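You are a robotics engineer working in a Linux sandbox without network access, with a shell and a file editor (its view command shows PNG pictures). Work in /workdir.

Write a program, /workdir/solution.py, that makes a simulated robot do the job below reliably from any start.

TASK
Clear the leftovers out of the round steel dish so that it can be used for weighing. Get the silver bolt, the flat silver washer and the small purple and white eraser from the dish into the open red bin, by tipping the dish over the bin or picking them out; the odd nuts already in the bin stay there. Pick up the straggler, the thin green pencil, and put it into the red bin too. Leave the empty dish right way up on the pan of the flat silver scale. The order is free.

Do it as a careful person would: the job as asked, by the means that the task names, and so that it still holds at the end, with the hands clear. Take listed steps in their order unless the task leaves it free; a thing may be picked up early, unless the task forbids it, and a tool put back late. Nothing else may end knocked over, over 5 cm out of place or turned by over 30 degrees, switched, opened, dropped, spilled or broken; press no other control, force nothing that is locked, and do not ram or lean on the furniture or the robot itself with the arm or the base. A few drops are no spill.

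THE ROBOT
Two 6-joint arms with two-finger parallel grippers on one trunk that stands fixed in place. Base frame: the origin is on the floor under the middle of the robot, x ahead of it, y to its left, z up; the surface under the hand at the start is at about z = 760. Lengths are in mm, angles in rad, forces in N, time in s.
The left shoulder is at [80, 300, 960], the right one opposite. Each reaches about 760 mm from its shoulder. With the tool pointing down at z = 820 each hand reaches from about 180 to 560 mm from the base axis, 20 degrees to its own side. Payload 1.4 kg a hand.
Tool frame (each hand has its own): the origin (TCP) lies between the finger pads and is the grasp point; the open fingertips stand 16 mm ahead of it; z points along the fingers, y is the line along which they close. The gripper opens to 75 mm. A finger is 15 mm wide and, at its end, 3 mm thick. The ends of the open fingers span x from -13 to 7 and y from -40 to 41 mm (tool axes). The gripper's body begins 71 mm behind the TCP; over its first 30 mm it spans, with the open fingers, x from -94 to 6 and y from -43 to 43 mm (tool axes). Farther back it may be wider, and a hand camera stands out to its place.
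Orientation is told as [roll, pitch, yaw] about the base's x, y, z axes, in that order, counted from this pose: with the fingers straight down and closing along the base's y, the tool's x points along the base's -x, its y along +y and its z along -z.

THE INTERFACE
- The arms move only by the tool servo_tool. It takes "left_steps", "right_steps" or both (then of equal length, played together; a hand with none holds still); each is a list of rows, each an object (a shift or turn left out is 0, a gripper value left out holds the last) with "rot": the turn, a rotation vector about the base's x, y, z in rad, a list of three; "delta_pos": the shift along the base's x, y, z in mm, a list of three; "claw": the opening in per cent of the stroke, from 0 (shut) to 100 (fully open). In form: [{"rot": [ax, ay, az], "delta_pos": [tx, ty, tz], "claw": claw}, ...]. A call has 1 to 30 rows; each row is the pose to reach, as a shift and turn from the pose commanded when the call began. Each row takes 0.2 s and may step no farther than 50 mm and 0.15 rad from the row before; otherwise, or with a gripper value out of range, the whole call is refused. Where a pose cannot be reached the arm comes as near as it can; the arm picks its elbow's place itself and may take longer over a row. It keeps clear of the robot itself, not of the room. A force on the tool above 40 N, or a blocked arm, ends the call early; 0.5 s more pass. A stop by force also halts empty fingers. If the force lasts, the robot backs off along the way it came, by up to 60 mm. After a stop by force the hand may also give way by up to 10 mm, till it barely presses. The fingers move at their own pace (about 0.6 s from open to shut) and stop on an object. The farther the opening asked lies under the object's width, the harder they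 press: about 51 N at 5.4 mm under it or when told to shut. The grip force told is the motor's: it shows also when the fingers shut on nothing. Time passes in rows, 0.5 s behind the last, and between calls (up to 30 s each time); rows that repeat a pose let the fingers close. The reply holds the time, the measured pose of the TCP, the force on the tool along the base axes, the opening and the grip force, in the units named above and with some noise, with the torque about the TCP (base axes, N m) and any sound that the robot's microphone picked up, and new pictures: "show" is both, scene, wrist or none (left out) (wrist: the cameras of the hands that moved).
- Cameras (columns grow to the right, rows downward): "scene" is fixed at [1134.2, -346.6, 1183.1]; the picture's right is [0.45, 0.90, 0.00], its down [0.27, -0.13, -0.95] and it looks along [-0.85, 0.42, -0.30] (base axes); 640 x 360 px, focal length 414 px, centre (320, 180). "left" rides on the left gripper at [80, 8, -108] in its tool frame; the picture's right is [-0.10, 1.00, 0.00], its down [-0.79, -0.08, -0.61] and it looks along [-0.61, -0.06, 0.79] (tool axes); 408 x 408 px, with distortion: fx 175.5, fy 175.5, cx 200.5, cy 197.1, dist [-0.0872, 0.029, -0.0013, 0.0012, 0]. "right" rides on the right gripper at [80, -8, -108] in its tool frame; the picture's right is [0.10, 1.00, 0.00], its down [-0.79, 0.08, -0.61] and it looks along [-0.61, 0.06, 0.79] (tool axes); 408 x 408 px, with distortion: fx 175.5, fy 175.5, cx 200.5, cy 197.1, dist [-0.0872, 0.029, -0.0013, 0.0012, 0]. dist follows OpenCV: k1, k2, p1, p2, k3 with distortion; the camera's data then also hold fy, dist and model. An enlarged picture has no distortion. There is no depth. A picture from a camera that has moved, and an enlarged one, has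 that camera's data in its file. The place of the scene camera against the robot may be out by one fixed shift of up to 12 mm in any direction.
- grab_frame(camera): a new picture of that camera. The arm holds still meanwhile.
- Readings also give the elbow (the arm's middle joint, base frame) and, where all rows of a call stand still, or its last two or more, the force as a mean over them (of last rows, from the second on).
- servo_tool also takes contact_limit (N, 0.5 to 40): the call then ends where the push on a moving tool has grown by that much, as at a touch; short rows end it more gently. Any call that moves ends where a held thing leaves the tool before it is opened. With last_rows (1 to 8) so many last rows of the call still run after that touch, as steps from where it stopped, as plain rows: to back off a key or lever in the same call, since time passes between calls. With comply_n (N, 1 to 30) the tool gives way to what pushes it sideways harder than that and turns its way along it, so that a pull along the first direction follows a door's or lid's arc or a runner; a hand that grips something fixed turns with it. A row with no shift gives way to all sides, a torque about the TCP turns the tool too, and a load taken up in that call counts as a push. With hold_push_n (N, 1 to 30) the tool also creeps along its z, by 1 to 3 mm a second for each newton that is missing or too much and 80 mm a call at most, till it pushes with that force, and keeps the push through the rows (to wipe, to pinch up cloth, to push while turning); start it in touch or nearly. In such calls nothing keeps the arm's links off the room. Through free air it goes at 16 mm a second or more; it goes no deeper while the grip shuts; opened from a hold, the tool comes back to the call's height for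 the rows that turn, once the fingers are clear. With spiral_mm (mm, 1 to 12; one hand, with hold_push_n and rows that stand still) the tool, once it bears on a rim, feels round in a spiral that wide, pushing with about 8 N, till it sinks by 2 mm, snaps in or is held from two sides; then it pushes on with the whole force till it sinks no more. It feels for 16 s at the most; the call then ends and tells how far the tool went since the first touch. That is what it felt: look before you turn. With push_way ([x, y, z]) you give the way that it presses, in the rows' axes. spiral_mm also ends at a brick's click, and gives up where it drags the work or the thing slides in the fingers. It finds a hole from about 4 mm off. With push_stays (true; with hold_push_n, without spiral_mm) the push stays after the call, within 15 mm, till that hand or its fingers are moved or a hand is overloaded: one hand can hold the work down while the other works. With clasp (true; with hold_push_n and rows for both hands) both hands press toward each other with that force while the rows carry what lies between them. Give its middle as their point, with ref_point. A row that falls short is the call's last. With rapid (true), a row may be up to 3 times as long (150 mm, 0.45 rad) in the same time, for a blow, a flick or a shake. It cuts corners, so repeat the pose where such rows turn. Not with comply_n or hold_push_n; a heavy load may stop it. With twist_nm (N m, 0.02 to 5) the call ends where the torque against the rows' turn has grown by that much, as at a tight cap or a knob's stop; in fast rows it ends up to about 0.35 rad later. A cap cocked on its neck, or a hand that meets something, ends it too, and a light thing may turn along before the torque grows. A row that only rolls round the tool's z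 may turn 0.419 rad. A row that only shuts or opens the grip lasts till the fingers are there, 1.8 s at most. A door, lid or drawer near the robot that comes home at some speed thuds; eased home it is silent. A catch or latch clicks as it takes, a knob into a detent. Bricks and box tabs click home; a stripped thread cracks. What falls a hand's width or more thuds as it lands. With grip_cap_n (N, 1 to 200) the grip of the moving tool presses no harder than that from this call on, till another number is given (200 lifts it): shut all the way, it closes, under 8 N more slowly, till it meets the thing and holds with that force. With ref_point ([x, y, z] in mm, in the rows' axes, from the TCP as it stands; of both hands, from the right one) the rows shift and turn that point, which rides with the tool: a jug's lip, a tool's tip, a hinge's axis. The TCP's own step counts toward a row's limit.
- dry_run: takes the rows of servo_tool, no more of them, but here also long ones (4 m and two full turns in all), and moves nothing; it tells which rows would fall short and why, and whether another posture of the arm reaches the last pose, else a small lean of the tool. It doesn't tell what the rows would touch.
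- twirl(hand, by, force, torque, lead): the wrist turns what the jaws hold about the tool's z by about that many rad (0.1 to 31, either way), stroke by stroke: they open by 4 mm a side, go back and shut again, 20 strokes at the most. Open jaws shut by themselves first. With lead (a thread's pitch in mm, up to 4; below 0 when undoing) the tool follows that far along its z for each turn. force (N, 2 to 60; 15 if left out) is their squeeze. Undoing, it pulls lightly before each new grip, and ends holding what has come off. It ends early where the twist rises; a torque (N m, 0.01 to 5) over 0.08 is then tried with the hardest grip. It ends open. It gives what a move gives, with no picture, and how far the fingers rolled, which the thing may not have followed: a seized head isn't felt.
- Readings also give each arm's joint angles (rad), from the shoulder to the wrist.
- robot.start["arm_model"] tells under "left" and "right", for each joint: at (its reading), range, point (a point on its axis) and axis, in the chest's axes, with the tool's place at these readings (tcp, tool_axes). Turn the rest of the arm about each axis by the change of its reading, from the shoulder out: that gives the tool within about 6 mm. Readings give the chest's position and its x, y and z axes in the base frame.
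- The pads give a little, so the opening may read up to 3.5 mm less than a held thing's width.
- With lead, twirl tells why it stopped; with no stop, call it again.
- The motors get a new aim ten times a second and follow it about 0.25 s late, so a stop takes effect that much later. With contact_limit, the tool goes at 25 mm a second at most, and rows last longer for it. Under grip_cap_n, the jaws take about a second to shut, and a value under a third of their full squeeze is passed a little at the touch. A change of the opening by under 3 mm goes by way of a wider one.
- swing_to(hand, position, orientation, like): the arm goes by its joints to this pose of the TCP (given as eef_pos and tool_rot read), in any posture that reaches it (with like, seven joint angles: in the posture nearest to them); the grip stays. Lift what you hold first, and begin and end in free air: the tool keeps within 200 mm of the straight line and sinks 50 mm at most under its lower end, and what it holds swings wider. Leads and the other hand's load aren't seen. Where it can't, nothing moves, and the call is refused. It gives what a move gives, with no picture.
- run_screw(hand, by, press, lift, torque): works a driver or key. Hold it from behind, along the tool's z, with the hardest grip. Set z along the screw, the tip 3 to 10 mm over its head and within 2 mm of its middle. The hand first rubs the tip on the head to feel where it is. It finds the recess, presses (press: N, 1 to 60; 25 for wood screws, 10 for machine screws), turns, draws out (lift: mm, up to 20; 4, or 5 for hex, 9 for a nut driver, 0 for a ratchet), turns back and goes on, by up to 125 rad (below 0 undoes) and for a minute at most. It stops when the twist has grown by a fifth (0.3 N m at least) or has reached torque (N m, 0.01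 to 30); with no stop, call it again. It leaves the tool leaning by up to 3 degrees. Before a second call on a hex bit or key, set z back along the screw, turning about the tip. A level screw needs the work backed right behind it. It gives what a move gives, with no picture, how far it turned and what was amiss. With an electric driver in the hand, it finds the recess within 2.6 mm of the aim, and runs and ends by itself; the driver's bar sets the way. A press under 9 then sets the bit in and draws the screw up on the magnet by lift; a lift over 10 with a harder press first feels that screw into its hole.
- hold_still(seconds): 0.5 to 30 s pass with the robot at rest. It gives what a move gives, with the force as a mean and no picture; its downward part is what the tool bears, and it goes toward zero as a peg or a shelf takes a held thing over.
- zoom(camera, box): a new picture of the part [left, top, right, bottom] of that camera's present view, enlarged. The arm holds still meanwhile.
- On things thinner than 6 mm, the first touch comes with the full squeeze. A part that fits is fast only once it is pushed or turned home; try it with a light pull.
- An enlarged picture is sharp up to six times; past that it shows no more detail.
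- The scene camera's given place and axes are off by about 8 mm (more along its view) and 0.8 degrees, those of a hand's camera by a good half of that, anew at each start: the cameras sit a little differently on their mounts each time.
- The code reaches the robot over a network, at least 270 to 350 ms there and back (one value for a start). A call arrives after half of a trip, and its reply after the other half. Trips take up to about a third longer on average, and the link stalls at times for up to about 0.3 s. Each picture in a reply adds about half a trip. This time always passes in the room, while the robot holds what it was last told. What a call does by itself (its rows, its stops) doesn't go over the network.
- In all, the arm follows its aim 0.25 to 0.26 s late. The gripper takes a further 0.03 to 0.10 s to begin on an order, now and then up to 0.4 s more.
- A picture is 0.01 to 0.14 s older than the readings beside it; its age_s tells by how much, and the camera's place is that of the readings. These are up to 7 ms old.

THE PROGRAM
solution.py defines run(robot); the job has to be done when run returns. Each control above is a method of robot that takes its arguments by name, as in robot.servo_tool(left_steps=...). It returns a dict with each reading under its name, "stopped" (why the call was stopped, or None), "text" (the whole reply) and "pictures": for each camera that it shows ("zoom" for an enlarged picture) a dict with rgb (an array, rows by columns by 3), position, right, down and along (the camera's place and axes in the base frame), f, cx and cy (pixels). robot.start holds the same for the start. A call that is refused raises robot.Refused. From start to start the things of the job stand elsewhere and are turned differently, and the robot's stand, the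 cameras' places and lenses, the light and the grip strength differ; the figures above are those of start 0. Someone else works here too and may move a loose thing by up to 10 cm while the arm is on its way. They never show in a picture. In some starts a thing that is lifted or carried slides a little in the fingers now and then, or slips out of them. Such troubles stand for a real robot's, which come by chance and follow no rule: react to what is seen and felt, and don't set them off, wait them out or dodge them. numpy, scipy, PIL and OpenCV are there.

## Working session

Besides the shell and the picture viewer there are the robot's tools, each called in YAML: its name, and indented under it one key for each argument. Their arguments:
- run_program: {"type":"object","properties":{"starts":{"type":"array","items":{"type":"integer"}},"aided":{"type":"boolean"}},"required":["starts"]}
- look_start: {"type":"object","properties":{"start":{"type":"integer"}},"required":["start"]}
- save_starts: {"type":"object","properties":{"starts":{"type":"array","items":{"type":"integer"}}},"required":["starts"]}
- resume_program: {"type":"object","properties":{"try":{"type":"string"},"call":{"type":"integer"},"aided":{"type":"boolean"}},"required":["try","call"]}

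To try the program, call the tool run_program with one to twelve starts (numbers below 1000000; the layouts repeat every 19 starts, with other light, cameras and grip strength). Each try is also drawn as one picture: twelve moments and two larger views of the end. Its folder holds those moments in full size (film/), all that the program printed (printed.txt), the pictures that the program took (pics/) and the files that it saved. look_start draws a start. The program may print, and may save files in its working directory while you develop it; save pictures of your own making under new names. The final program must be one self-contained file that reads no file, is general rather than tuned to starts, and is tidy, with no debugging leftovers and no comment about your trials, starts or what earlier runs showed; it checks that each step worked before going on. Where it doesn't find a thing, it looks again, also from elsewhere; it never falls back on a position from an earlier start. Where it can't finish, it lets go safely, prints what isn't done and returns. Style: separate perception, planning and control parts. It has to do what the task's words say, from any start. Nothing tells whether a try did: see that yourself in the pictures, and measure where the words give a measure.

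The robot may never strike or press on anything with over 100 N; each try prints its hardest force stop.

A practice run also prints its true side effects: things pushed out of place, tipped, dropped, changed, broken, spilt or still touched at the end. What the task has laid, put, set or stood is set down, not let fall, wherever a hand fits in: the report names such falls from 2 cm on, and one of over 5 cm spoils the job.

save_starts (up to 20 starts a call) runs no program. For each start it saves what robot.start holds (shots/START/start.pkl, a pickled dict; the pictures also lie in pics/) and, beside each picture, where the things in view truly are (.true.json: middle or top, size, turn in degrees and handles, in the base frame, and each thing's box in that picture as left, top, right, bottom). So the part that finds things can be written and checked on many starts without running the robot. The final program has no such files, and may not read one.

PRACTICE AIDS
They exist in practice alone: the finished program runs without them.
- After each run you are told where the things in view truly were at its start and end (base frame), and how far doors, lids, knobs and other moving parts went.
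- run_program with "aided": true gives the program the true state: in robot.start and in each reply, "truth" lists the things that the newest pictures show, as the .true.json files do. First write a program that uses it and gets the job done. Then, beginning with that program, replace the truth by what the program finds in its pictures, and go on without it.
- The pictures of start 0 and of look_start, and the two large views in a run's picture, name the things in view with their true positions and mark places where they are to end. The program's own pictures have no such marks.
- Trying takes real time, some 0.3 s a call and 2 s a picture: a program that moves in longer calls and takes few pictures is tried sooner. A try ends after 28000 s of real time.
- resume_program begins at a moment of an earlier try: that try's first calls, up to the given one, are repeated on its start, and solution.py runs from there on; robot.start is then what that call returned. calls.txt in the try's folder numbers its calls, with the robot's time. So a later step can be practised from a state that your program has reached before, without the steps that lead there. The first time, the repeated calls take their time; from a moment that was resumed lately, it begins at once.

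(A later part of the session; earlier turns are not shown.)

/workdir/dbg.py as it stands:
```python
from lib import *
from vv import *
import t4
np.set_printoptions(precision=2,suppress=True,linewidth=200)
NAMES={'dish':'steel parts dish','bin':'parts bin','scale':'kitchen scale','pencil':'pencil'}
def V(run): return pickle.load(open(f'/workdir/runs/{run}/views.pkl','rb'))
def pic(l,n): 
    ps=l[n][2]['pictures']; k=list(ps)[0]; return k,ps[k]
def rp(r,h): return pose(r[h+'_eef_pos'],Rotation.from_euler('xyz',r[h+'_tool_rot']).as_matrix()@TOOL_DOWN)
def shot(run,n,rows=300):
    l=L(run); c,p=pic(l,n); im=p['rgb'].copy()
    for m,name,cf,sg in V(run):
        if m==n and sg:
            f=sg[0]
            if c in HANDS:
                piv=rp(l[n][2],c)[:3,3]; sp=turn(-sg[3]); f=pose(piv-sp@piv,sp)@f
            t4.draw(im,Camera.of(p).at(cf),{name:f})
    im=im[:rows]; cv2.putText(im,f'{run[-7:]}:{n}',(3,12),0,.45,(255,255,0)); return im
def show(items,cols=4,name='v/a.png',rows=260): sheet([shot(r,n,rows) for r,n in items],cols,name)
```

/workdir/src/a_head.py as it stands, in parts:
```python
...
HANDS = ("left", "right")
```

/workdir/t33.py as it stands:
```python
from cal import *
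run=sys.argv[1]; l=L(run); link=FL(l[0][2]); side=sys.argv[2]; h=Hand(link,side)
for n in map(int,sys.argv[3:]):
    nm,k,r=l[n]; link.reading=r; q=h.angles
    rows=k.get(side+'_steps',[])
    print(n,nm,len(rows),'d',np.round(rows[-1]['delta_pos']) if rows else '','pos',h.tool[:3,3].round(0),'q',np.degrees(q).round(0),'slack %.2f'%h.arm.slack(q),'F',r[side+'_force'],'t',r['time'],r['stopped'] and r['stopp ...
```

run_program:
  starts: [38,39,41,42,43,44,45,46]
  aided: true

```text
start 38: the program ran to its end; ended at 228 s after 92 calls; force stops 0; side effects: none; picture: runs/012_start38/film.png
truly, at the start (base frame, mm): bolt middle [555.0, 126.0, 783.0], turned -90.0 degrees; parts bin middle [475.0, 352.0, 822.0], turned -147.0 degrees; eraser middle [487.0, 126.0, 780.0], turned -90.0 degrees; washer middle [523.0, 126.0, 775.0], turned -90.0 degrees; pencil middle [509.0, -26.0, 764.0], turned 16.0 degrees; steel parts dish middle [520.0, 126.0, 781.0], turned -90.0 degrees; kitchen scale pan top [518.0, -174.0, 778.0], turned -90.0 degrees; kitchen scale tare button middle [414.0, -229.0, 779.0], slid to -0.0 (shut 0.0, open 2.0); kitchen scale middle [500.0, -174.0, 769.0], turned -90.0 degrees; marker pen middle [665.0, 266.0, 769.0], turned -82.0 degrees; marker pen middle [715.0, 256.0, 769.0], turned -94.0 degrees; square peg middle [815.0, -199.0, 797.0], turned -85.0 degrees; park button middle [708.0, -604.0, 814.0], slid to -0.0 (shut 0.0, open 4.0)
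truly, at the end (base frame, mm): bolt middle [384.0, 389.0, 772.0], turned 127.0 degrees; parts bin middle [475.0, 352.0, 822.0], turned -147.0 degrees; eraser middle [470.0, 438.0, 775.0], turned -87.0 degrees; washer middle [450.0, 325.0, 765.0], turned 8.0 degrees; pencil middle [485.0, 366.0, 768.0], turned -55.0 degrees; steel parts dish middle [517.0, -167.0, 799.0], turned 167.0 degrees; kitchen scale pan top [518.0, -174.0, 778.0], turned -90.0 degrees; nut middle [422.0, 384.0, 768.0], turned -6.0 degrees; nut middle [445.0, 402.0, 768.0], turned -4.0 degrees; nut middle [438.0, 346.0, 768.0], turned -10.0 degrees; nut middle [466.0, 369.0, 768.0], turned -27.0 degrees; nut middle [493.0, 388.0, 768.0], turned -40.0 degrees; kitchen scale tare button middle [414.0, -229.0, 779.0], slid to -0.0 (shut 0.0, open 2.0); nut middle [516.0, 351.0, 768.0], turned -45.0 degrees
truly, parts that move: kitchen scale tare button slides from 0 (shut) to 2 (open) mm: -0 at the start, -0 to -0 on the way, -0 at the end; park button slides from 0 (shut) to 4 (open) mm: -0 at the start, -0 to -0 on the way, -0 at the end; rig speed dial turns from -50 (shut) to 50 (open) degrees: -50 at the start, -50 to -50 on the way, -50 at the end; servo button slides from 0 (shut) to 4 (open) mm: -0 at the start, -0 to -0 on the way, -0 at the end; upright button slides from 0 (shut) to 4 (open) mm: -0 at the start, -0 to -0 on the way, -0 at the end; run button slides from 0 (shut) to 4 (open) mm: -0 at the start, -0 to -0 on the way, -0 at the end; joint selector turns from -68 (shut) to 68 (open) degrees: -67.5 at the start, -67.5 to -67.5 on the way, -67.5 at the end

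start 39: the program ran to its end; ended at 199 s after 79 calls; force stops 0; side effects: none; picture: runs/012_start39/film.png
truly, at the start (base frame, mm): bolt middle [555.0, 180.0, 783.0], turned -90.0 degrees; parts bin middle [483.0, 402.0, 822.0], turned 1.0 degrees; eraser middle [487.0, 180.0, 780.0], turned -90.0 degrees; washer middle [523.0, 180.0, 775.0], turned -90.0 degrees; pencil middle [426.0, 14.0, 764.0], turned 159.0 degrees; steel parts dish middle [520.0, 180.0, 781.0], turned -90.0 degrees; kitchen scale pan top [518.0, -120.0, 778.0], turned -90.0 degrees; kitchen scale tare button middle [414.0, -175.0, 779.0], slid to -0.0 (shut 0.0, open 2.0); kitchen scale middle [500.0, -120.0, 769.0], turned -90.0 degrees; marker pen middle [665.0, 320.0, 769.0], turned -82.0 degrees; console power switch middle [779.0, -455.0, 821.0], turned to 0.0 degrees (shut 0.0, open 90.0); marker pen middle [715.0, 310.0, 769.0], turned -94.0 degrees
truly, at the end (base frame, mm): bolt middle [446.0, 467.0, 784.0], turned -152.0 degrees; parts bin middle [483.0, 403.0, 822.0], turned 1.0 degrees; eraser middle [424.0, 432.0, 775.0], turned 94.0 degrees; washer middle [475.0, 456.0, 765.0], turned 54.0 degrees; pencil middle [504.0, 405.0, 768.0], turned -93.0 degrees; steel parts dish middle [525.0, -137.0, 799.0], turned 165.0 degrees; kitchen scale pan top [518.0, -120.0, 778.0], turned -90.0 degrees; nut middle [449.0, 381.0, 768.0], turned 107.0 degrees; nut middle [480.0, 424.0, 768.0], turned 84.0 degrees; nut middle [450.0, 348.0, 768.0], turned 137.0 degrees; nut middle [482.0, 383.0, 768.0], turned 121.0 degrees; nut middle [482.0, 344.0, 768.0], turned 143.0 degrees; nut middle [517.0, 388.0, 768.0], turned 138.0 degrees; nut middle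 [514.0, 348.0, 768.0], turned 138.0 degrees
truly, parts that move: kitchen scale tare button slides from 0 (shut) to 2 (open) mm: -0 at the start, -0 to -0 on the way, -0 at the end; console power switch turns from 0 (shut) to 90 (open) degrees: 0 at the start, 0 to 0 on the way, 0 at the end; rig speed dial turns from -50 (shut) to 50 (open) degrees: -50 at the start, -50 to -50 on the way, -50 at the end; servo button slides from 0 (shut) to 4 (open) mm: -0 at the start, -0 to -0 on the way, -0 at the end

start 41: the program ran to its end; ended at 222 s after 90 calls; force stops 0; side effects: none; picture: runs/012_start41/film.png
truly, at the start (base frame, mm): bolt middle [586.0, 110.0, 783.0], turned -90.0 degrees; parts bin middle [492.0, 378.0, 822.0], turned -125.0 degrees; eraser middle [518.0, 110.0, 780.0], turned -90.0 degrees; washer middle [554.0, 110.0, 775.0], turned -90.0 degrees; pencil middle [529.0, -41.0, 764.0], turned 8.0 degrees; steel parts dish middle [551.0, 110.0, 781.0], turned -90.0 degrees; kitchen scale pan top [549.0, -190.0, 778.0], turned -90.0 degrees; kitchen scale tare button middle [445.0, -245.0, 779.0], slid to -0.0 (shut 0.0, open 2.0); kitchen scale middle [531.0, -190.0, 769.0], turned -90.0 degrees; servo button middle [708.0, -400.0, 814.0], slid to -0.0 (shut 0.0, open 4.0); console power switch middle [779.0, -405.0, 821.0], turned to 0.0 degrees (shut 0.0, open 90.0); marker pen middle [696.0, 250.0, 769.0], turned -82.0 degrees; joint selector middle [775.0, -478.0, 821.0], turned to -67.5 degrees (shut -68.0, open 68.0)
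truly, at the end (base frame, mm): bolt middle [495.0, 323.0, 770.0], turned -46.0 degrees; parts bin middle [492.0, 377.0, 822.0], turned -124.0 degrees; eraser middle [516.0, 384.0, 776.0], turned -153.0 degrees; pencil middle [486.0, 408.0, 768.0], turned -32.0 degrees; steel parts dish middle [558.0, -182.0, 799.0], turned -160.0 degrees; kitchen scale pan top [549.0, -190.0, 778.0], turned -90.0 degrees; nut middle [430.0, 383.0, 768.0], turned 13.0 degrees; nut middle [448.0, 412.0, 768.0], turned 18.0 degrees; nut middle [467.0, 436.0, 768.0], turned 13.0 degrees; nut middle [461.0, 364.0, 768.0], turned 8.0 degrees; nut middle [477.0, 390.0, 768.0], turned -4.0 degrees; nut middle [495.0, 418.0, 768.0], turned -18.0 degrees; kitchen scale tare button middle [445.0, -245.0, 779.0], slid to -0.0 (shut 0.0, open 2.0)
truly, parts that move: kitchen scale tare button slides from 0 (shut) to 2 (open) mm: -0 at the start, -0 to -0 on the way, -0 at the end; servo button slides from 0 (shut) to 4 (open) mm: -0 at the start, -0 to -0 on the way, -0 at the end; console power switch turns from 0 (shut) to 90 (open) degrees: 0 at the start, 0 to 0 on the way, 0 at the end; joint selector turns from -68 (shut) to 68 (open) degrees: -67.5 at the start, -67.5 to -67.5 on the way, -67.5 at the end

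start 42: the program ran to its end; ended at 267 s after 103 calls; force stops 0; side effects: none; picture: runs/012_start42/film.png
truly, at the start (base frame, mm): bolt middle [505.0, 228.0, 783.0], turned -90.0 degrees; parts bin middle [411.0, 496.0, 822.0], turned 122.0 degrees; eraser middle [437.0, 228.0, 780.0], turned -90.0 degrees; washer middle [473.0, 228.0, 775.0], turned -90.0 degrees; pencil middle [411.0, 75.0, 764.0], turned 29.0 degrees; steel parts dish middle [470.0, 228.0, 781.0], turned -90.0 degrees; kitchen scale pan top [468.0, -72.0, 778.0], turned -90.0 degrees; nut middle [409.0, 456.0, 768.0], turned -135.0 degrees; kitchen scale tare button middle [364.0, -127.0, 779.0], slid to -0.0 (shut 0.0, open 2.0); nut middle [447.0, 478.0, 768.0], turned -131.0 degrees; nut middle [428.0, 505.0, 768.0], turned -118.0 degrees; nut middle [474.0, 496.0, 768.0], turned -102.0 degrees; marker pen middle [615.0, 368.0, 769.0], turned -82.0 degrees; kitchen scale middle [450.0, -72.0, 769.0], turned -90.0 degrees; nut middle [406.0, 533.0, 768.0], turned -101.0 degrees; nut middle [462.0, 526.0, 768.0], turned -96.0 degrees
truly, at the end (base frame, mm): bolt middle [355.0, 430.0, 771.0], turned -75.0 degrees; parts bin middle [411.0, 495.0, 822.0], turned 122.0 degrees; eraser middle [330.0, 489.0, 775.0], turned 35.0 degrees; washer middle [409.0, 494.0, 765.0], turned -69.0 degrees; pencil middle [429.0, 491.0, 775.0], turned 46.0 degrees; steel parts dish middle [470.0, -68.0, 799.0], turned 147.0 degrees; kitchen scale pan top [468.0, -72.0, 778.0], turned -90.0 degrees; nut middle [405.0, 533.0, 768.0], turned -101.0 degrees; nut middle [410.0, 454.0, 768.0], turned -133.0 degrees; nut middle [432.0, 504.0, 768.0], turned -117.0 degrees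; nut middle [446.0, 477.0, 768.0], turned -131.0 degrees; nut middle [441.0, 551.0, 768.0], turned -100.0 degrees; nut middle [462.0, 525.0, 768.0], turned -96.0 degrees; nut middle [474.0, 496.0, 768.0], turned -102.0 degrees
truly, parts that move: kitchen scale tare button slides from 0 (shut) to 2 (open) mm: -0 at the start, -0 to -0 on the way, -0 at the end; servo button slides from 0 (shut) to 4 (open) mm: -0 at the start, -0 to -0 on the way, -0 at the end; upright button slides from 0 (shut) to 4 (open) mm: -0 at the start, -0 to -0 on the way, -0 at the end; rig speed dial turns from -50 (shut) to 50 (open) degrees: -50 at the start, -50 to -50 on the way, -50 at the end; rig power switch turns from 0 (shut) to 90 (open) degrees: 0 at the start, 0 to 0 on the way, 0 at the end

start 43: the program ran to its end; ended at 297 s after 119 calls; force stops 0; side effects: pen pot pencil5 was dropped, not set down; pencil was let fall 13 cm into its place; picture: runs/012_start43/film.png
truly, at the start (base frame, mm): bolt middle [555.0, 33.0, 783.0], turned -90.0 degrees; parts bin middle [459.0, 374.0, 822.0], turned -153.0 degrees; eraser middle [487.0, 33.0, 780.0], turned -90.0 degrees; washer middle [523.0, 33.0, 775.0], turned -90.0 degrees; pencil middle [497.0, -125.0, 764.0], turned 159.0 degrees; steel parts dish middle [520.0, 33.0, 781.0], turned -90.0 degrees; kitchen scale pan top [518.0, -267.0, 778.0], turned -90.0 degrees; kitchen scale tare button middle [414.0, -322.0, 779.0], slid to -0.0 (shut 0.0, open 2.0); kitchen scale middle [500.0, -267.0, 769.0], turned -90.0 degrees; marker pen middle [665.0, 173.0, 769.0], turned -82.0 degrees; run button middle [708.0, -552.0, 814.0], slid to -0.0 (shut 0.0, open 4.0); square peg middle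 [815.0, -292.0, 797.0], turned -85.0 degrees; park button middle [708.0, -604.0, 814.0], slid to -0.0 (shut 0.0, open 4.0); square peg middle [823.0, -222.0, 797.0], turned -92.0 degrees; joint selector middle [775.0, -528.0, 821.0], turned to -67.5 degrees (shut -68.0, open 68.0); marker pen middle [715.0, 163.0, 769.0], turned -94.0 degrees
truly, at the end (base frame, mm): bolt middle [544.0, -11.0, 765.0], turned 46.0 degrees; parts bin middle [459.0, 374.0, 822.0], turned -153.0 degrees; eraser middle [466.0, 306.0, 770.0], turned 99.0 degrees; washer middle [431.0, 303.0, 765.0], turned 119.0 degrees; pencil middle [449.0, 374.0, 768.0], turned 127.0 degrees; steel parts dish middle [519.0, -272.0, 799.0], turned 174.0 degrees; kitchen scale pan top [518.0, -267.0, 778.0], turned -90.0 degrees; nut middle [407.0, 409.0, 768.0], turned -15.0 degrees; nut middle [434.0, 427.0, 768.0], turned -11.0 degrees; nut middle [419.0, 373.0, 768.0], turned -15.0 degrees; nut middle [464.0, 437.0, 768.0], turned -17.0 degrees; nut middle [452.0, 392.0, 768.0], turned -33.0 degrees; kitchen scale tare button middle [414.0, -322.0, 779.0], slid to -0.0 (shut 0.0, open 2.0); nut middle [480.0, 408.0, 768.0], turned -46.0 degrees; nut middle [499.0, 369.0, 768.0], turned -50.0 degrees; kitchen scale middle [500.0, -267.0, 769.0], turned -90.0 degrees
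truly, parts that move: kitchen scale tare button slides from 0 (shut) to 2 (open) mm: -0 at the start, -0 to -0 on the way, -0 at the end; run button slides from 0 (shut) to 4 (open) mm: -0 at the start, -0 to -0 on the way, -0 at the end; park button slides from 0 (shut) to 4 (open) mm: -0 at the start, -0 to -0 on the way, -0 at the end; joint selector turns from -68 (shut) to 68 (open) degrees: -67.5 at the start, -67.5 to -67.5 on the way, -67.5 at the end; servo button slides from 0 (shut) to 4 (open) mm: -0 at the start, -0 to -0 on the way, -0 at the end; rig speed dial turns from -50 (shut) to 50 (open) degrees: -50 at the start, -50 to -50 on the way, -50 at the end; rig power switch turns from 0 (shut) to 90 (open) degrees: 0 at the start, 0 to 0 on the way, 0 at the end; upright button slides from 0 (shut) to 4 (open) mm: -0 at the start, -0 to -0 on the way, -0 at the end
setback: the pencil slipped out

start 44: the program ran to its end; ended at 227 s after 94 calls; force stops 0; side effects: none; picture: runs/012_start44/film.png
truly, at the start (base frame, mm): bolt middle [555.0, 89.0, 783.0], turned -90.0 degrees; parts bin middle [493.0, 298.0, 822.0], turned -114.0 degrees; eraser middle [487.0, 89.0, 780.0], turned -90.0 degrees; washer middle [523.0, 89.0, 775.0], turned -90.0 degrees; pencil middle [439.0, -48.0, 764.0], turned -179.0 degrees; steel parts dish middle [520.0, 89.0, 781.0], turned -90.0 degrees; kitchen scale pan top [518.0, -211.0, 778.0], turned -90.0 degrees; kitchen scale tare button middle [414.0, -266.0, 779.0], slid to -0.0 (shut 0.0, open 2.0); nut middle [431.0, 291.0, 768.0], turned 24.0 degrees; kitchen scale middle [500.0, -211.0, 769.0], turned -90.0 degrees; nut middle [440.0, 323.0, 768.0], turned 29.0 degrees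; nut middle [457.0, 350.0, 768.0], turned 23.0 degrees; nut middle [465.0, 273.0, 768.0], turned 24.0 degrees; nut middle [476.0, 307.0, 768.0], turned 7.0 degrees; nut middle [488.0, 338.0, 768.0], turned -7.0 degrees; nut middle [527.0, 319.0, 768.0], turned -11.0 degrees
truly, at the end (base frame, mm): bolt middle [572.0, 294.0, 769.0], turned -170.0 degrees; parts bin middle [493.0, 298.0, 822.0], turned -114.0 degrees; eraser middle [544.0, 239.0, 770.0], turned 105.0 degrees; washer middle [502.0, 253.0, 765.0], turned -125.0 degrees; pencil middle [499.0, 297.0, 774.0], turned 156.0 degrees; steel parts dish middle [507.0, -210.0, 799.0], turned -135.0 degrees; kitchen scale pan top [518.0, -211.0, 778.0], turned -90.0 degrees; nut middle [457.0, 350.0, 768.0], turned 23.0 degrees; nut middle [440.0, 323.0, 768.0], turned 29.0 degrees; nut middle [431.0, 291.0, 768.0], turned 24.0 degrees; kitchen scale tare button middle [414.0, -266.0, 779.0], slid to -0.0 (shut 0.0, open 2.0); nut middle [488.0, 338.0, 768.0], turned -7.0 degrees; nut middle [480.0, 307.0, 768.0], turned 7.0 degrees; nut middle [466.0, 273.0, 768.0], turned 24.0 degrees; nut middle [528.0, 319.0, 768.0], turned -11.0 degrees
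truly, parts that move: kitchen scale tare button slides from 0 (shut) to 2 (open) mm: -0 at the start, -0 to -0 on the way, -0 at the end; rig speed dial turns from -50 (shut) to 50 (open) degrees: -50 at the start, -50 to -50 on the way, -50 at the end; rig power switch turns from 0 (shut) to 90 (open) degrees: 0 at the start, 0 to 0 on the way, 0 at the end; flywheel guard turns from 0 (shut) to 92 (open) degrees: -0 at the start, -0 to -0 on the way, -0 at the end; flywheel turns from 0 (shut) to 360 (open) degrees: 0 at the start, 0 to 0 on the way, 0 at the end; run button slides from 0 (shut) to 4 (open) mm: -0 at the start, -0 to -0 on the way, -0 at the end; console power switch turns from 0 (shut) to 90 (open) degrees: 0 at the start, 0 to 0 on the way, 0 at the end; joint selector turns from -68 (shut) to 68 (open) degrees: -67.5 at the start, -67.5 to -67.5 on the way, -67.5 at the end

start 45: the program ran to its end; ended at 198 s after 79 calls; force stops 0; side effects: none; picture: runs/012_start45/film.png
truly, at the start (base frame, mm): bolt middle [269.0, 445.0, 783.0], turned -45.0 degrees; parts bin middle [30.0, 577.0, 822.0], turned -49.0 degrees; eraser middle [221.0, 397.0, 780.0], turned -45.0 degrees; washer middle [247.0, 422.0, 775.0], turned -45.0 degrees; pencil middle [377.0, 326.0, 764.0], turned 48.0 degrees; steel parts dish middle [245.0, 420.0, 781.0], turned -45.0 degrees; kitchen scale pan top [455.0, 206.0, 778.0], turned -45.0 degrees; kitchen scale middle [443.0, 194.0, 769.0], turned -45.0 degrees; kitchen scale tare button middle [421.0, 94.0, 779.0], slid to -0.0 (shut 0.0, open 2.0); square peg middle [584.0, 498.0, 797.0], turned -54.0 degrees; wooden cube middle [510.0, 558.0, 780.0], turned -56.0 degrees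; square peg middle [683.0, 399.0, 797.0], turned -40.0 degrees; wooden cube middle [436.0, 604.0, 780.0], turned -31.0 degrees; marker pen middle [248.0, 622.0, 769.0], turned -37.0 degrees; marker pen middle [291.0, 650.0, 769.0], turned -49.0 degrees; board eraser middle [344.0, 682.0, 776.0], turned -33.0 degrees
truly, at the end (base frame, mm): bolt middle [106.0, 615.0, 772.0], turned 2.0 degrees; parts bin middle [30.0, 577.0, 822.0], turned -48.0 degrees; eraser middle [57.0, 648.0, 774.0], turned -51.0 degrees; washer middle [63.0, 577.0, 765.0], turned 120.0 degrees; pencil middle [31.0, 583.0, 774.0], turned 43.0 degrees; steel parts dish middle [461.0, 211.0, 799.0], turned 177.0 degrees; marker pen middle [248.0, 622.0, 769.0], turned -37.0 degrees; nut middle [41.0, 541.0, 768.0], turned 89.0 degrees; marker pen middle [291.0, 650.0, 769.0], turned -49.0 degrees; nut middle [10.0, 518.0, 768.0], turned 89.0 degrees; nut middle [14.0, 565.0, 768.0], turned 72.0 degrees; nut middle [25.0, 618.0, 768.0], turned 54.0 degrees; board eraser middle [344.0, 682.0, 776.0], turned -33.0 degrees; nut middle [-15.0, 539.0, 768.0], turned 94.0 degrees; nut middle [-8.0, 589.0, 768.0], turned 58.0 degrees; wooden cube middle [436.0, 604.0, 780.0], turned -31.0 degrees
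truly, parts that move: kitchen scale tare button slides from 0 (shut) to 2 (open) mm: -0 at the start, -0 to -0 on the way, -0 at the end; servo button slides from 0 (shut) to 4 (open) mm: -0 at the start, -0 to -0 on the way, -0 at the end; upright button slides from 0 (shut) to 4 (open) mm: -0 at the start, -0 to -0 on the way, -0 at the end; console power switch turns from 0 (shut) to 90 (open) degrees: 0 at the start, 0 to 0 on the way, 0 at the end

start 46: the program ran to its end; ended at 940 s after 412 calls; force stops 0; side effects: none; picture: runs/012_start46/film.png
truly, at the start (base frame, mm): bolt middle [571.0, 60.0, 783.0], turned -90.0 degrees; parts bin middle [501.0, 291.0, 822.0], turned -147.0 degrees; eraser middle [503.0, 60.0, 780.0], turned -90.0 degrees; washer middle [539.0, 60.0, 775.0], turned -90.0 degrees; pencil middle [628.0, -86.0, 764.0], turned -8.0 degrees; steel parts dish middle [536.0, 60.0, 781.0], turned -90.0 degrees; kitchen scale pan top [534.0, -240.0, 778.0], turned -90.0 degrees; kitchen scale tare button middle [430.0, -295.0, 779.0], slid to -0.0 (shut 0.0, open 2.0); nut middle [470.0, 341.0, 768.0], turned -4.0 degrees; nut middle [492.0, 308.0, 768.0], turned -26.0 degrees; nut middle [499.0, 354.0, 768.0], turned -10.0 degrees; nut middle [518.0, 327.0, 768.0], turned -40.0 degrees; kitchen scale middle [516.0, -240.0, 769.0], turned -90.0 degrees; nut middle [541.0, 290.0, 768.0], turned -44.0 degrees; marker pen middle [681.0, 200.0, 769.0], turned -82.0 degrees; marker pen middle [731.0, 190.0, 769.0], turned -94.0 degrees
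truly, at the end (base frame, mm): bolt middle [544.0, 220.0, 771.0], turned -86.0 degrees; parts bin middle [501.0, 291.0, 822.0], turned -147.0 degrees; eraser middle [495.0, 270.0, 770.0], turned -137.0 degrees; washer middle [543.0, 245.0, 765.0], turned 149.0 degrees; pencil middle [510.0, 290.0, 782.0], turned -57.0 degrees; steel parts dish middle [509.0, -236.0, 799.0], turned 63.0 degrees; kitchen scale pan top [534.0, -240.0, 778.0], turned -90.0 degrees; kitchen scale tare button middle [430.0, -295.0, 779.0], slid to -0.0 (shut 0.0, open 2.0); nut middle [445.0, 319.0, 768.0], turned -9.0 degrees; nut middle [470.0, 341.0, 768.0], turned -4.0 degrees; nut middle [499.0, 354.0, 768.0], turned -10.0 degrees; nut middle [492.0, 308.0, 768.0], turned -26.0 degrees; nut middle [518.0, 327.0, 768.0], turned -40.0 degrees; nut middle [542.0, 290.0, 768.0], turned -44.0 degrees; kitchen scale middle [516.0, -240.0, 769.0], turned -90.0 degrees
truly, parts that move: kitchen scale tare button slides from 0 (shut) to 2 (open) mm: -0 at the start, -0 to -0 on the way, -0 at the end; servo button slides from 0 (shut) to 4 (open) mm: -0 at the start, -0 to -0 on the way, -0 at the end; run button slides from 0 (shut) to 4 (open) mm: -0 at the start, -0 to -0 on the way, -0 at the end; upright button slides from 0 (shut) to 4 (open) mm: -0 at the start, -0 to -0 on the way, -0 at the end; console power switch turns from 0 (shut) to 90 (open) degrees: 0 at the start, 0 to 0 on the way, 0 at the end; joint selector turns from -68 (shut) to 68 (open) degrees: -67.5 at the start, -67.5 to -67.5 on the way, -67.5 at the end; rig speed dial turns from -50 (shut) to 50 (open) degrees: -50 at the start, -50 to -50 on the way, -50 at the end
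setback: the pencil lies farther off than it seemed
setback: something still shows in the dish
setback: the left arm was stopped in row 8 (left hand): the arm was blocked; the commanded pose is now the measured one
setback: the left arm was stopped in row 8 (left hand): the arm was blocked; the commanded pose is now the measured one
setback: something still shows in the dish
setback: the left arm was stopped in row 9 (left hand): the arm was blocked; the commanded pose is now the measured one
setback: the fingers missed the dish
setback: the left arm fell short
setback: the left arm was stopped in row 2 (left hand): the arm was blocked; the commanded pose is now the measured one
setback: the left arm fell short
not done: the dish is not on the scale
```

```bash
cd /workdir; cut -c1-150 runs/012_start43/out.txt | grep -v "tilt left\|tilt right"
```

```text
  5  10.2 spot bin [458. 371. 771.] yaw -154 w0.81 s0.82 tilt [ 0.7 -0.1] | err [-1. -3. 11.] -1
  5  10.2 spot dish [490.   2. 763.] yaw 0 w0.73 s1.00 tilt [0.5 1.4] | err [-30. -31.   3.] 0
  5  10.2 spot scale [ 497. -272.  764.] yaw -91 w1.07 s1.00 tilt [0.9 0. ] | err [-3. -5.  4.] -1
  5  10.2 spot pencil [ 477. -165.  760.] yaw 158 w0.93 s1.00 tilt [-0. -0.] | err [-20. -40.   0.] -1
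  7  27.4 spot bin [467. 371. 756.] yaw -154 w0.66 s0.99 tilt [-1.9 -2.6] | err [ 8. -3. -3.] -1
  9  33.1 spot pencil [ 505. -135.  757.] yaw 159 w0.98 s1.00 tilt [-0. -0.] | err [  8. -10.  -3.] -0
  9  33.1 plan left pencil -0.92
 11  38.6 spot pencil [ 515. -138.  757.] yaw 159 w0.90 s1.00 tilt [-0. -0.] | err [ 18. -13.  -3.] 0
 11  38.6 spot pencil [ 515. -138.  757.] yaw 159 w0.90 s1.00 tilt [-0. -0.] | err [ 18. -13.  -3.] 0
 13  41.3 spot pencil [ 520. -137.  757.] yaw 159 w0.83 s1.00 tilt [-0. -0.] | err [ 23. -12.  -3.] 0
 13  41.3 spot pencil [ 520. -137.  757.] yaw 159 w0.83 s1.00 tilt [-0. -0.] | err [ 23. -12.  -3.] 0
 16  47.2 down pencil [ 0.8  -2.05  9.46] pencil[497, -125, 764] y159.0 t0
   !!! MOVED pencil[497, -125, 764] y159.0 t0 pencil[496, -128, 764] y159.0 t18
 18  50.8 shut pencil 5.2
 19  50.8 spot pencil [ 487. -129.  773.] yaw 157 w0.71 s0.50 tilt [-0. -0.] | err [-9. -1. 13.] -2
 20  53.5 hold pencil 5.2
 20  53.5 into bin -1.35
 22  59.7 spot bin [461. 374. 764.] yaw -154 w0.90 s0.70 tilt [-0.4  0.2] | err [2. 0. 4.] -1
 24  63.9 spot bin [475. 369. 763.] yaw -154 w0.74 s0.77 tilt [-0.2 -0.5] | err [16. -5.  3.] -1
 24  63.9 into bin -1.35
 26  69.3 spot bin [460. 373. 758.] yaw -154 w0.64 s0.49 tilt [-0.3  1.3] | err [ 1. -1. -1.] -1
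 26  69.3 confirm bin 16.38 0.0
 26  69.3 hold pencil 5.2
   STOPPED stopped in row 5 (left hand): the held thing left the tool; the commanded pose is now the measured one
 27  71.8 SETBACK the pencil slipped out
 31  79.7 spot bin [465. 372. 757.] yaw -153 w0.81 s1.00 tilt [-0.3  0.4] | err [ 6. -2. -2.] -0
 33  85.1 spot pencil [450. 365. 759.] yaw 121 w1.00 s1.00 tilt [-0. -0.] | err [ 6. -6. -5.] -0
 33  85.1 plan left pencil -1.24
 35  91.6 spot bin [462. 371. 760.] yaw -154 w0.73 s0.97 tilt [ 0.2 -0.7] | err [ 3. -3.  1.] -1
 35  91.6 in bin pencil 0
 37  97.5 spot bin [464. 370. 758.] yaw -154 w0.81 s0.96 tilt [-0.2  0.5] | err [ 5. -4. -1.] -1
 37  97.5 in bin pencil 0
 39 102.0 spot bin [455. 364. 758.] yaw -153 w0.59 s1.00 tilt [-2.1  1.9] | err [ -4. -10.  -1.] -0
 39 102.0 in bin pencil 63
 41 104.3 spot bin [457. 363. 758.] yaw -153 w0.60 s1.00 tilt [-0.9  0.8] | err [ -2. -11.  -2.] -0
 44 112.6 spot scale [ 503. -268.  762.] yaw -90 w0.89 s1.00 tilt [ 1.5 -1.2] | err [ 3. -1.  2.] -0
 46 118.6 spot dish [522.  25. 766.] yaw 0 w0.95 s0.89 tilt [-1.8 -0.3] | err [ 2. -8.  6.] 0
 46 118.6 contents 2395
 46 118.6 plan left dish -2.9
 49 130.6 spot dish [522.  32. 763.] yaw 0 w0.86 s1.00 tilt [ 0.1 -1.4] | err [ 2. -1.  3.] 0
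 49 130.6 spot dish [523.  31. 764.] yaw 0 w0.87 s1.00 tilt [-0.1 -1.9] | err [ 3. -2.  4.] 0
 51 135.1 spot dish [527.  32. 758.] yaw 0 w0.96 s1.00 tilt [-0.4 -0.1] | err [ 7. -1. -2.] 0
 51 135.1 spot dish [527.  32. 758.] yaw 0 w0.95 s1.00 tilt [-0.3 -0.3] | err [ 7. -1. -2.] 0
 55 144.4 down dish [ 9.2  -6.82 -6.18] s dish[520, 33, 781] y-90.0 t0
 57 148.1 shut dish 4.1
 58 150.7 hold dish 3.3
 59 150.7 held 0.99 r72 h32 [1. 2. 4.] lean 50 s dish[511, 28, 827] y-86.0 t4
 59 150.7 pour -0.97
 60 157.9 hold dish 2.3
 61 157.9 held 0.88 r74 h38 [ 1. -4. -2.] lean 46 s dish[430, 448, 941] y-129.0 t28
 62 157.9 spot bin [459. 366. 758.] yaw -154 w0.25 s0.52 tilt [-0.2 -0.5] | err [-0. -8. -1.] -1
 62 157.9 confirm bin 3.1 0.01
   !!! MOVED pencil[444, 371, 768] y121.0 t161 pencil[449, 374, 768] y127.0 t54
    65 167.5 heard: thud
 67 171.8 poured
 69 178.2 hold dish 1.9
 70 178.2 held 0.87 r73 h37 [1. 0. 1.] lean 46 s dish[429, 447, 938] y-129.0 t28
 70 178.2 place -0.0
 71 185.1 hold dish 1.9
 72 185.1 held 0.82 r73 h36 [-4. -1.  1.] lean 45 s dish[516, 34, 834] y-127.0 t3
 72 185.1 place -0.0
 74 190.8 met 0.3
 81 209.0 spot scale [ 506. -268.  759.] yaw -93 w1.26 s0.98 tilt [-0.7 -0. ] | err [ 6. -1. -1.] -3
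 83 216.3 spot dish [518.  46. 778.] yaw 0 w0.89 s1.00 tilt [3.8 3.7] | err [-2. 11. 12.] 0
 83 216.3 contents 0
 83 216.3 plan right dish -0.75
 87 224.4 spot dish [526.  54. 772.] yaw 0 w0.87 s0.97 tilt [7.2 1.4] | err [ 6. 19.  6.] 0
 87 224.4 spot dish [526.  50. 768.] yaw 0 w0.83 s0.99 tilt [5.2 1.5] | err [ 6. 15.  2.] 0
 90 230.4 spot dish [523.  41. 769.] yaw 0 w0.66 s0.81 tilt [5.4 2.1] | err [3. 6. 3.] 0
 90 230.4 spot dish [520.  42. 774.] yaw 0 w0.69 s0.82 tilt [4.3 2.6] | err [0. 7. 8.] 0
 93 235.9 spot dish [520.  43. 773.] yaw 0 w0.79 s0.89 tilt [4.2 3.3] | err [0. 8. 7.] 0
 93 235.9 spot dish [521.  44. 774.] yaw 0 w0.78 s0.89 tilt [5.  2.8] | err [1. 9. 8.] 0
 99 248.4 down dish [  2.69   1.05 -17.16] s dish[517, 33, 789] y-129.0 t11
101 252.1 shut dish 3.2
102 255.0 hold dish 3.2
103 255.0 held 0.88 r67 h15 [-1. -2.  1.] lean 18 s dish[522, 38, 859] y-129.0 t2
103 255.0 place -0.95
104 259.8 hold dish 2.3
105 259.8 held 0.98 r71 h36 [ 4.  6. -4.] lean 23 s dish[519, -263, 812] y171.0 t8
106 259.8 spot scale [ 503. -273.  759.] yaw -93 w1.18 s0.69 tilt [-0.3  2.1] | err [ 3. -6. -1.] -3
106 259.8 confirm scale 5.49 0.0
106 259.8 place -0.0
108 267.1 met 2.33
113 274.9 spot scale [ 505. -270.  758.] yaw -93 w1.10 s1.00 tilt [-0.1  0.2] | err [ 5. -3. -2.] -3
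113 274.9 spot dish [ 517. -274.  780.] yaw 0 w0.93 s1.00 tilt [-0.5  1.6] | err [-2. -2.  2.] 0
115 281.8 spot dish [ 520. -279.  778.] yaw 0 w0.98 s1.00 tilt [-2.3  1.6] | err [ 1. -7.  0.] 0
115 281.8 contents 176
115 281.8 off pan 7.04
118 292.1 spot bin [461. 368. 760.] yaw -154 w0.64 s0.96 tilt [ 0.8 -1.9] | err [ 2. -6.  1.] -1
118 292.1 in bin eraser 191
real 582 cpu 62 ['bolt[544, -11, 765] y46.0 t172', 'ts bin[459, 374, 822] y-153.0 t0', 'eraser[466, 306, 770] y99.0 t180', 'washer[431, 303, 765] y119
```

View /workdir/runs/012_start43/film.png

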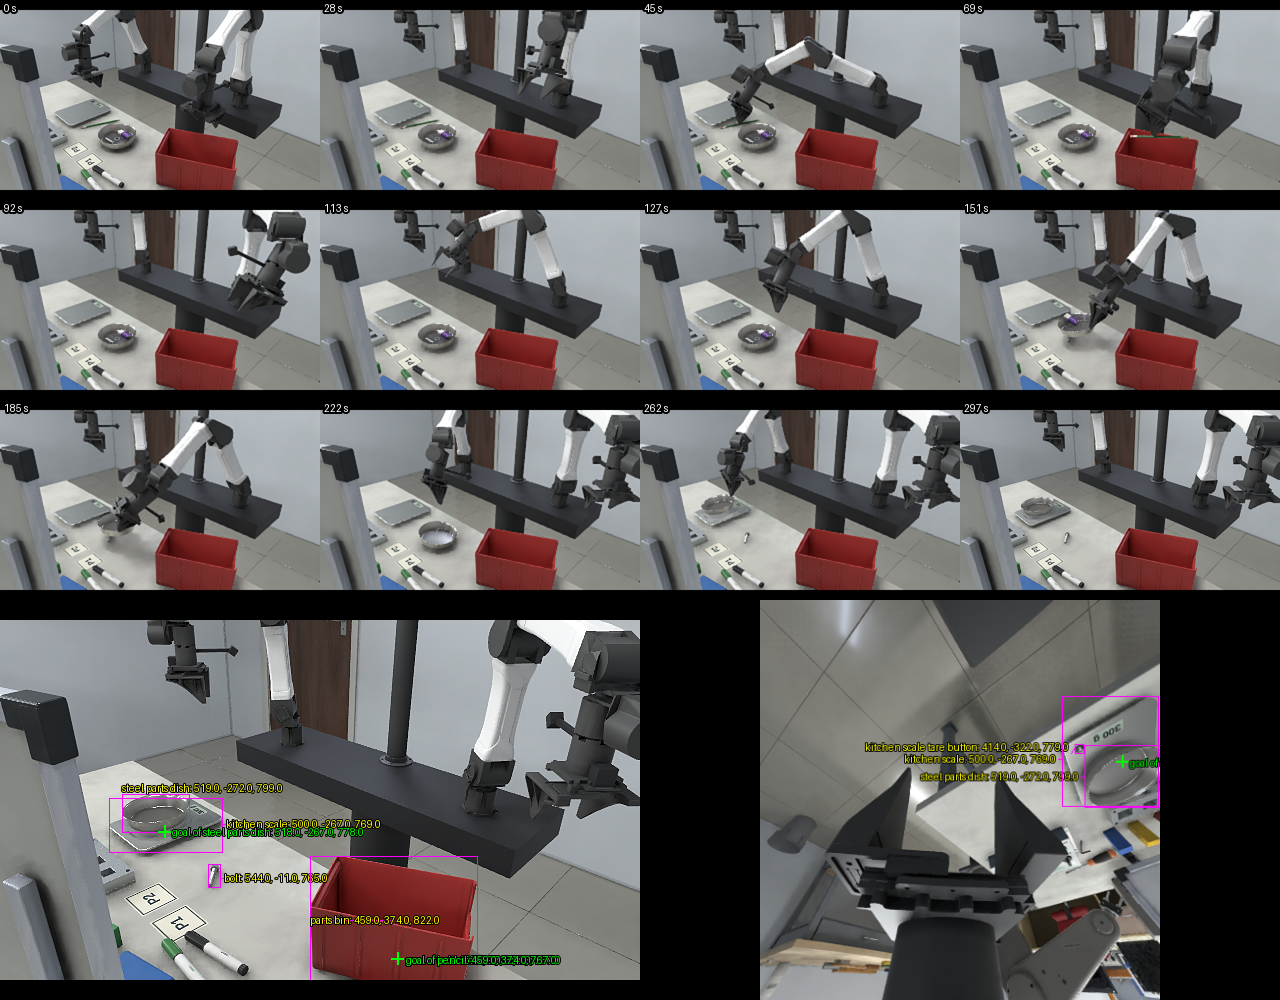

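```bash
cd /workdir; python - <<'E'
from cal import *
l=L('012_start43'); last={}
for n,(nm,k,r) in enumerate(l):
    for t in r.get('truth',[]):
        if t['name'] in('bolt','steel parts dish') or (t['name']=='pencil' and n<34):
            s=(t['centre'],t['yaw'],t['tilt'])
            if last.get(t['name'])!=s: print(n,nm,t['name'][-6:],*s); last[t['name']]=s
show([('012_start43',n) for n in (19,26,46,51,59,61,70,115)],4,rows=300)
E
python t33.py 012_start43 left 14 15 16 17 18 20 25 27 52 53 54 55 56 57 58
```

```text
0 start bolt [555.0, 33.0, 783.0] -90.0 0
0 start pencil [497.0, -125.0, 764.0] 159.0 0
0 start s dish [520.0, 33.0, 781.0] -90.0 0
18 servo_tool pencil [496.0, -128.0, 764.0] 159.0 18
20 servo_tool pencil [493.0, -124.0, 810.0] 159.0 18
21 servo_tool pencil [382.0, 387.0, 1031.0] 116.0 30
23 servo_tool pencil [386.0, 265.0, 990.0] 54.0 79
25 servo_tool pencil [471.0, 377.0, 928.0] 116.0 23
27 servo_tool pencil [444.0, 371.0, 768.0] 121.0 161
57 servo_tool bolt [555.0, 25.0, 785.0] -96.0 2
57 servo_tool s dish [522.0, 28.0, 783.0] -91.0 2
58 servo_tool bolt [531.0, -9.0, 766.0] 52.0 162
58 servo_tool s dish [511.0, 28.0, 827.0] -86.0 4
59 grab_frame bolt [533.0, -10.0, 765.0] 55.0 172
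60 servo_tool s dish [430.0, 448.0, 941.0] -129.0 28
62 grab_frame s dish [429.0, 449.0, 941.0] -129.0 28
63 servo_tool s dish [445.0, 439.0, 948.0] -147.0 49
64 servo_tool s dish [465.0, 419.0, 951.0] -173.0 72
65 servo_tool s dish [468.0, 391.0, 959.0] 160.0 96
66 servo_tool s dish [462.0, 364.0, 944.0] 145.0 119
67 servo_tool s dish [462.0, 364.0, 945.0] 146.0 120
68 servo_tool s dish [463.0, 415.0, 952.0] -176.0 76
69 servo_tool s dish [429.0, 447.0, 938.0] -129.0 28
71 servo_tool s dish [516.0, 34.0, 834.0] -127.0 3
73 servo_tool s dish [513.0, 35.0, 813.0] -130.0 2
74 servo_tool bolt [535.0, -11.0, 766.0] 59.0 153
74 servo_tool s dish [520.0, 33.0, 792.0] -130.0 1
75 servo_tool bolt [535.0, -11.0, 766.0] 58.0 156
76 servo_tool bolt [535.0, -12.0, 766.0] 58.0 154
76 servo_tool s dish [520.0, 35.0, 787.0] -131.0 8
98 servo_tool s dish [518.0, 33.0, 788.0] -130.0 9
99 servo_tool bolt [536.0, -12.0, 766.0] 58.0 153
99 servo_tool s dish [517.0, 33.0, 789.0] -129.0 11
100 servo_tool bolt [536.0, -11.0, 766.0] 58.0 154
100 servo_tool s dish [518.0, 34.0, 787.0] -129.0 9
101 servo_tool bolt [544.0, -11.0, 765.0] 45.0 172
101 servo_tool s dish [526.0, 42.0, 782.0] -129.0 2
102 servo_tool bolt [544.0, -11.0, 765.0] 46.0 172
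102 servo_tool s dish [522.0, 38.0, 859.0] -129.0 2
104 servo_tool s dish [519.0, -263.0, 812.0] 171.0 8
106 grab_frame s dish [518.0, -263.0, 812.0] 171.0 8
107 servo_tool s dish [517.0, -271.0, 818.0] 175.0 2
108 servo_tool s dish [518.0, -271.0, 800.0] 175.0 1
109 servo_tool s dish [518.0, -272.0, 800.0] 174.0 1
110 servo_tool s dish [519.0, -272.0, 799.0] 174.0 0
14 servo_tool 4 d [ 16.  -3. -26.] pos [ 492. -124.  791.] q [-48.  65.  40.  40.  19. -21.] slack 0.38 F [-0.9, 0.3, 0.7] t 43.6 None
15 servo_tool 2 d [ 4. -3. -4.] pos [ 497. -130.  788.] q [-48.  67.  36.  42.  19. -20.] slack 0.31 F [-4.2, 4.8, 0.5] t 44.9 None
16 servo_tool 7 d [ -1.   3. -30.] pos [ 498. -130.  779.] q [-48.  68.  37.  40.  19. -20.] slack 0.32 F [-6.0, 6.3, 6.8] t 47.2 None
17 servo_tool 3 d [ 2. -4. 26.] pos [ 499. -133.  785.] q [-48.  68.  35.  41.  19. -20.] slack 0.29 F [-0.2, 0.0, 2.1] t 48.6 None
18 servo_tool 5 d [0. 0. 0.] pos [ 499. -133.  785.] q [-48.  68.  35.  41.  19. -20.] slack 0.29 F [-1.2, 1.4, 2.3] t 50.8 None
20 servo_tool 6 d [ 1.  1. 67.] pos [ 497. -128.  833.] q [-48.  65.  29.  51.  19. -20.] slack 0.19 F [0.2, 0.8, -2.6] t 53.5 None
25 servo_tool 17 d [ 95. 122. -53.] pos [475. 370. 942.] q [ 14.  32.  58.  86. -25.  77.] slack 0.28 F [0.2, -0.4, 0.4] t 69.3 None
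27 servo_tool 6 d [ -3.  -3. -62.] pos [475. 368. 900.] q [ 14.  33.  66.  77. -25.  76.] slack 0.43 F [-0.7, -0.9, -1.0] t 71.8 stopped in row 5 (left hand): the held thing left 
52 servo_tool 3 d [ 14.  -2. -18.] pos [484.  94. 819.] q [-31.  29. 109.  -5.  25. -42.] slack 0.92 F [-2.9, 1.3, 1.6] t 139.1 None
53 servo_tool 5 d [ 11.  -0. -24.] pos [495.  94. 796.] q [-30.  34. 106.  -8.  24. -42.] slack 0.96 F [-3.9, 0.5, 1.0] t 141.0 None
54 servo_tool 5 d [  3.   1. -18.] pos [500.  91. 783.] q [-30.  38. 106. -11.  24. -42.] slack 0.96 F [-4.4, 1.8, 2.3] t 142.9 None
55 servo_tool 3 d [ -0.   0. -10.] pos [507.  87. 782.] q [-30.  39. 106. -15.  24. -42.] slack 0.97 F [-3.1, 2.5, 4.1] t 144.4 None
56 servo_tool 3 d [ 8. -8. 16.] pos [507.  85. 782.] q [-31.  39. 106. -15.  24. -42.] slack 0.97 F [-0.4, 0.4, -0.8] t 145.9 None
57 servo_tool 5 d [0. 0. 0.] pos [510.  88. 785.] q [-30.  39. 106. -16.  25. -41.] slack 0.97 F [-0.8, 1.0, 0.2] t 148.1 None
58 servo_tool 9 d [  9.  -4. 109.] pos [497.  95. 854.] q [-30.  25. 103.   5.  24. -41.] slack 1.02 F [4.0, -2.2, -7.9] t 150.7 None
```

View /workdir/v/a.png

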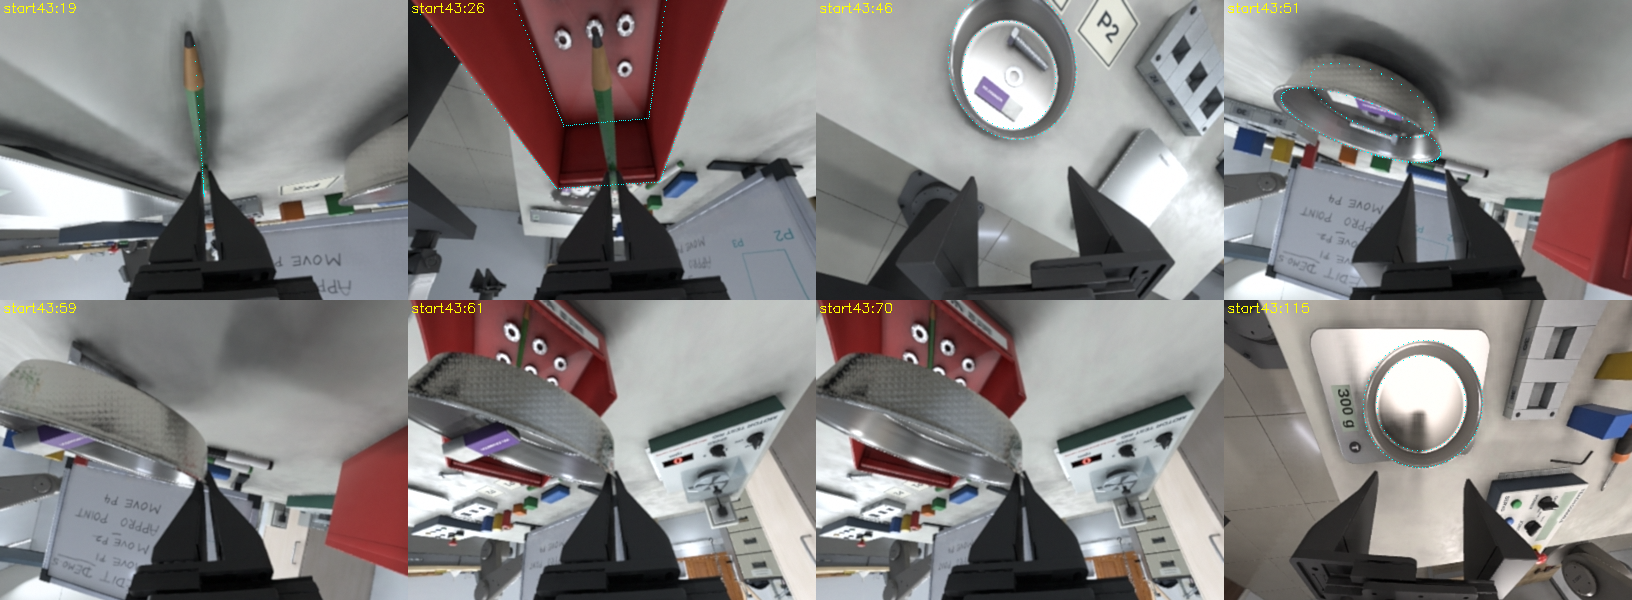

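```bash
cd /workdir; for d in runs/010* runs/011* runs/012*; do echo "$(basename $d | sed 's/_start/:/'): $(grep -h 'shut dish\|hold dish\| held [01]\|poured' $d/out.txt | awk '{ if($3=="shut") printf " || S%s", $5; else if($3=="hold") printf " %s", $5; else if ($3=="poured") printf " P"; else {for(i=1;i<=NF;i++) if($i=="lean") L=$(i+1); printf "/%s/%s", $6, L}}')"; done; python - <<'E'
from cal import *
import os
for run in sorted(os.listdir('runs')):
    if run[:3] in('011','012'):
        l=L(run); print(run[-7:],[max(r[h+'_grasp_force'] for _,_,r in l) for h in HANDS],end='; ')
E
```

```text
010:12:  || S5.5 5.5/h19/48 5.5/h18/49 P 5.0/h20/47 4.7/h28/42
010:2:  || S5.6 5.6/h19/50 5.6/h17/50 P 5.5/h22/52 5.5/h24/48
010:8:  || S4.9 4.9/h23/49 4.9/h26/50 P 4.9/h28/51 4.9/h28/51 || S2.7 2.7/h17/16 2.7/h18/15
010:9: 
011:13:  || S4.5 4.5/h21/49 4.5/h19/49 P 4.5/h20/49 4.5/h21/51
011:14:  || S5.1 5.1/h23/52 4.2/h28/55 P 4.2/h29/55 4.2/h31/56
011:15:  || S4.5 4.5/h14/48 4.5/h18/49 P 4.4/h18/50 4.4/h23/52
011:16:  || S4.8 4.8/h16/39 4.8/h18/37 P 4.7/h16/37 4.7/h15/37
011:17:  || S5.3 4.9/h21/48 4.9/h24/48 P 4.8/h25/48 4.8/h24/53 || S5.1 4.6/h14/16 4.6/h17/20
011:18:  || S4.5 4.5/h20/47 4.5/h22/52 4.5/h19/50 P 3.8/h18/47 3.8/h18/49
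011:27:  || S4.7 4.7/h18/44 4.7/h16/44 P 4.7/h18/46 4.7/h20/48 4.6/h21/48 || S4.6 4.6/h19/23 4.6/h18/22
011:28:  || S5.7 5.6/h9/43 5.6/h12/45 5.6/h12/45 P 5.6/h14/46 5.6/h9/44 || S4.4 4.1/h16/20 4.1/h15/20
012:38:  || S3.9 3.8/h11/42 3.8/h12/44 3.8/h11/44 P 3.5/h18/46 2.6/h30/43
012:39:  || S2.7 2.7/h16/37 2.7/h17/38 P 2.7/h17/37 2.7/h16/38
012:41:  || S4.6 4.6/h20/46 4.5/h19/47 P 4.5/h19/46 4.5/h18/47
012:42:  || S4.0 4.0/h4/39 4.0/h11/44 P 4.0/h12/44 4.0/h11/43 || S3.2 3.2/h16/19 3.2/h13/20
012:43:  || S4.1 3.3/h32/50 2.3/h38/46 P 1.9/h37/46 1.9/h36/45 || S3.2 3.2/h15/18 2.3/h36/23
012:44:  || S4.1 4.1/h10/43 2.8/h30/52 2.8/h30/52 2.2/h29/50 P 2.6/h32/52 2.4/h30/52
012:45:  || S3.6 3.6/h17/48 3.6/h18/48 P 3.3/h18/49 3.3/h19/49
012:46:  || S4.4 4.4/h19/50 4.4/h20/50 P 4.7/h21/51 4.7/h21/51 || S5.7 5.7/h18/47 || S5.5 5.4/h23/51 || S5.3 5.3/h17/45 5.3/h17/45 5.3/h17/46 P 5.3/h17/46 5.3/h15/44 P 5.2/h15/44 5.2/h15/44 || S2.7 2.8/h14/21 2.8/h13/21 || S5.6 5.6/h18/46 || S0.0 || S4.0 4.0/h19/44 3.3/h14/44 3.3/h17/46 P 3.9/h18/46 3.6/h18/45 P 3.6/h17/44 3.6/h18/45 3.6/h19/46 3.6/h18/45
start13 [54.5, 0.2]; start14 [50.7, 0.2]; start15 [51.7, 0.2]; start16 [58.7, 0.2]; start17 [58.8, 58.3]; start18 [54.5, 0.2]; start27 [58.8, 58.5]; start28 [59.9, 0.2]; start38 [51.7, 0.2]; start39 [56.9, 0.2]; start41 [59.6, 0.2]; start42 [57.3, 0.2]; start43 [58.7, 58.4]; start44 [51.7, 0.2]; start45 [58.6, 0.2]; start46 [58.9, 58.4]; 
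```

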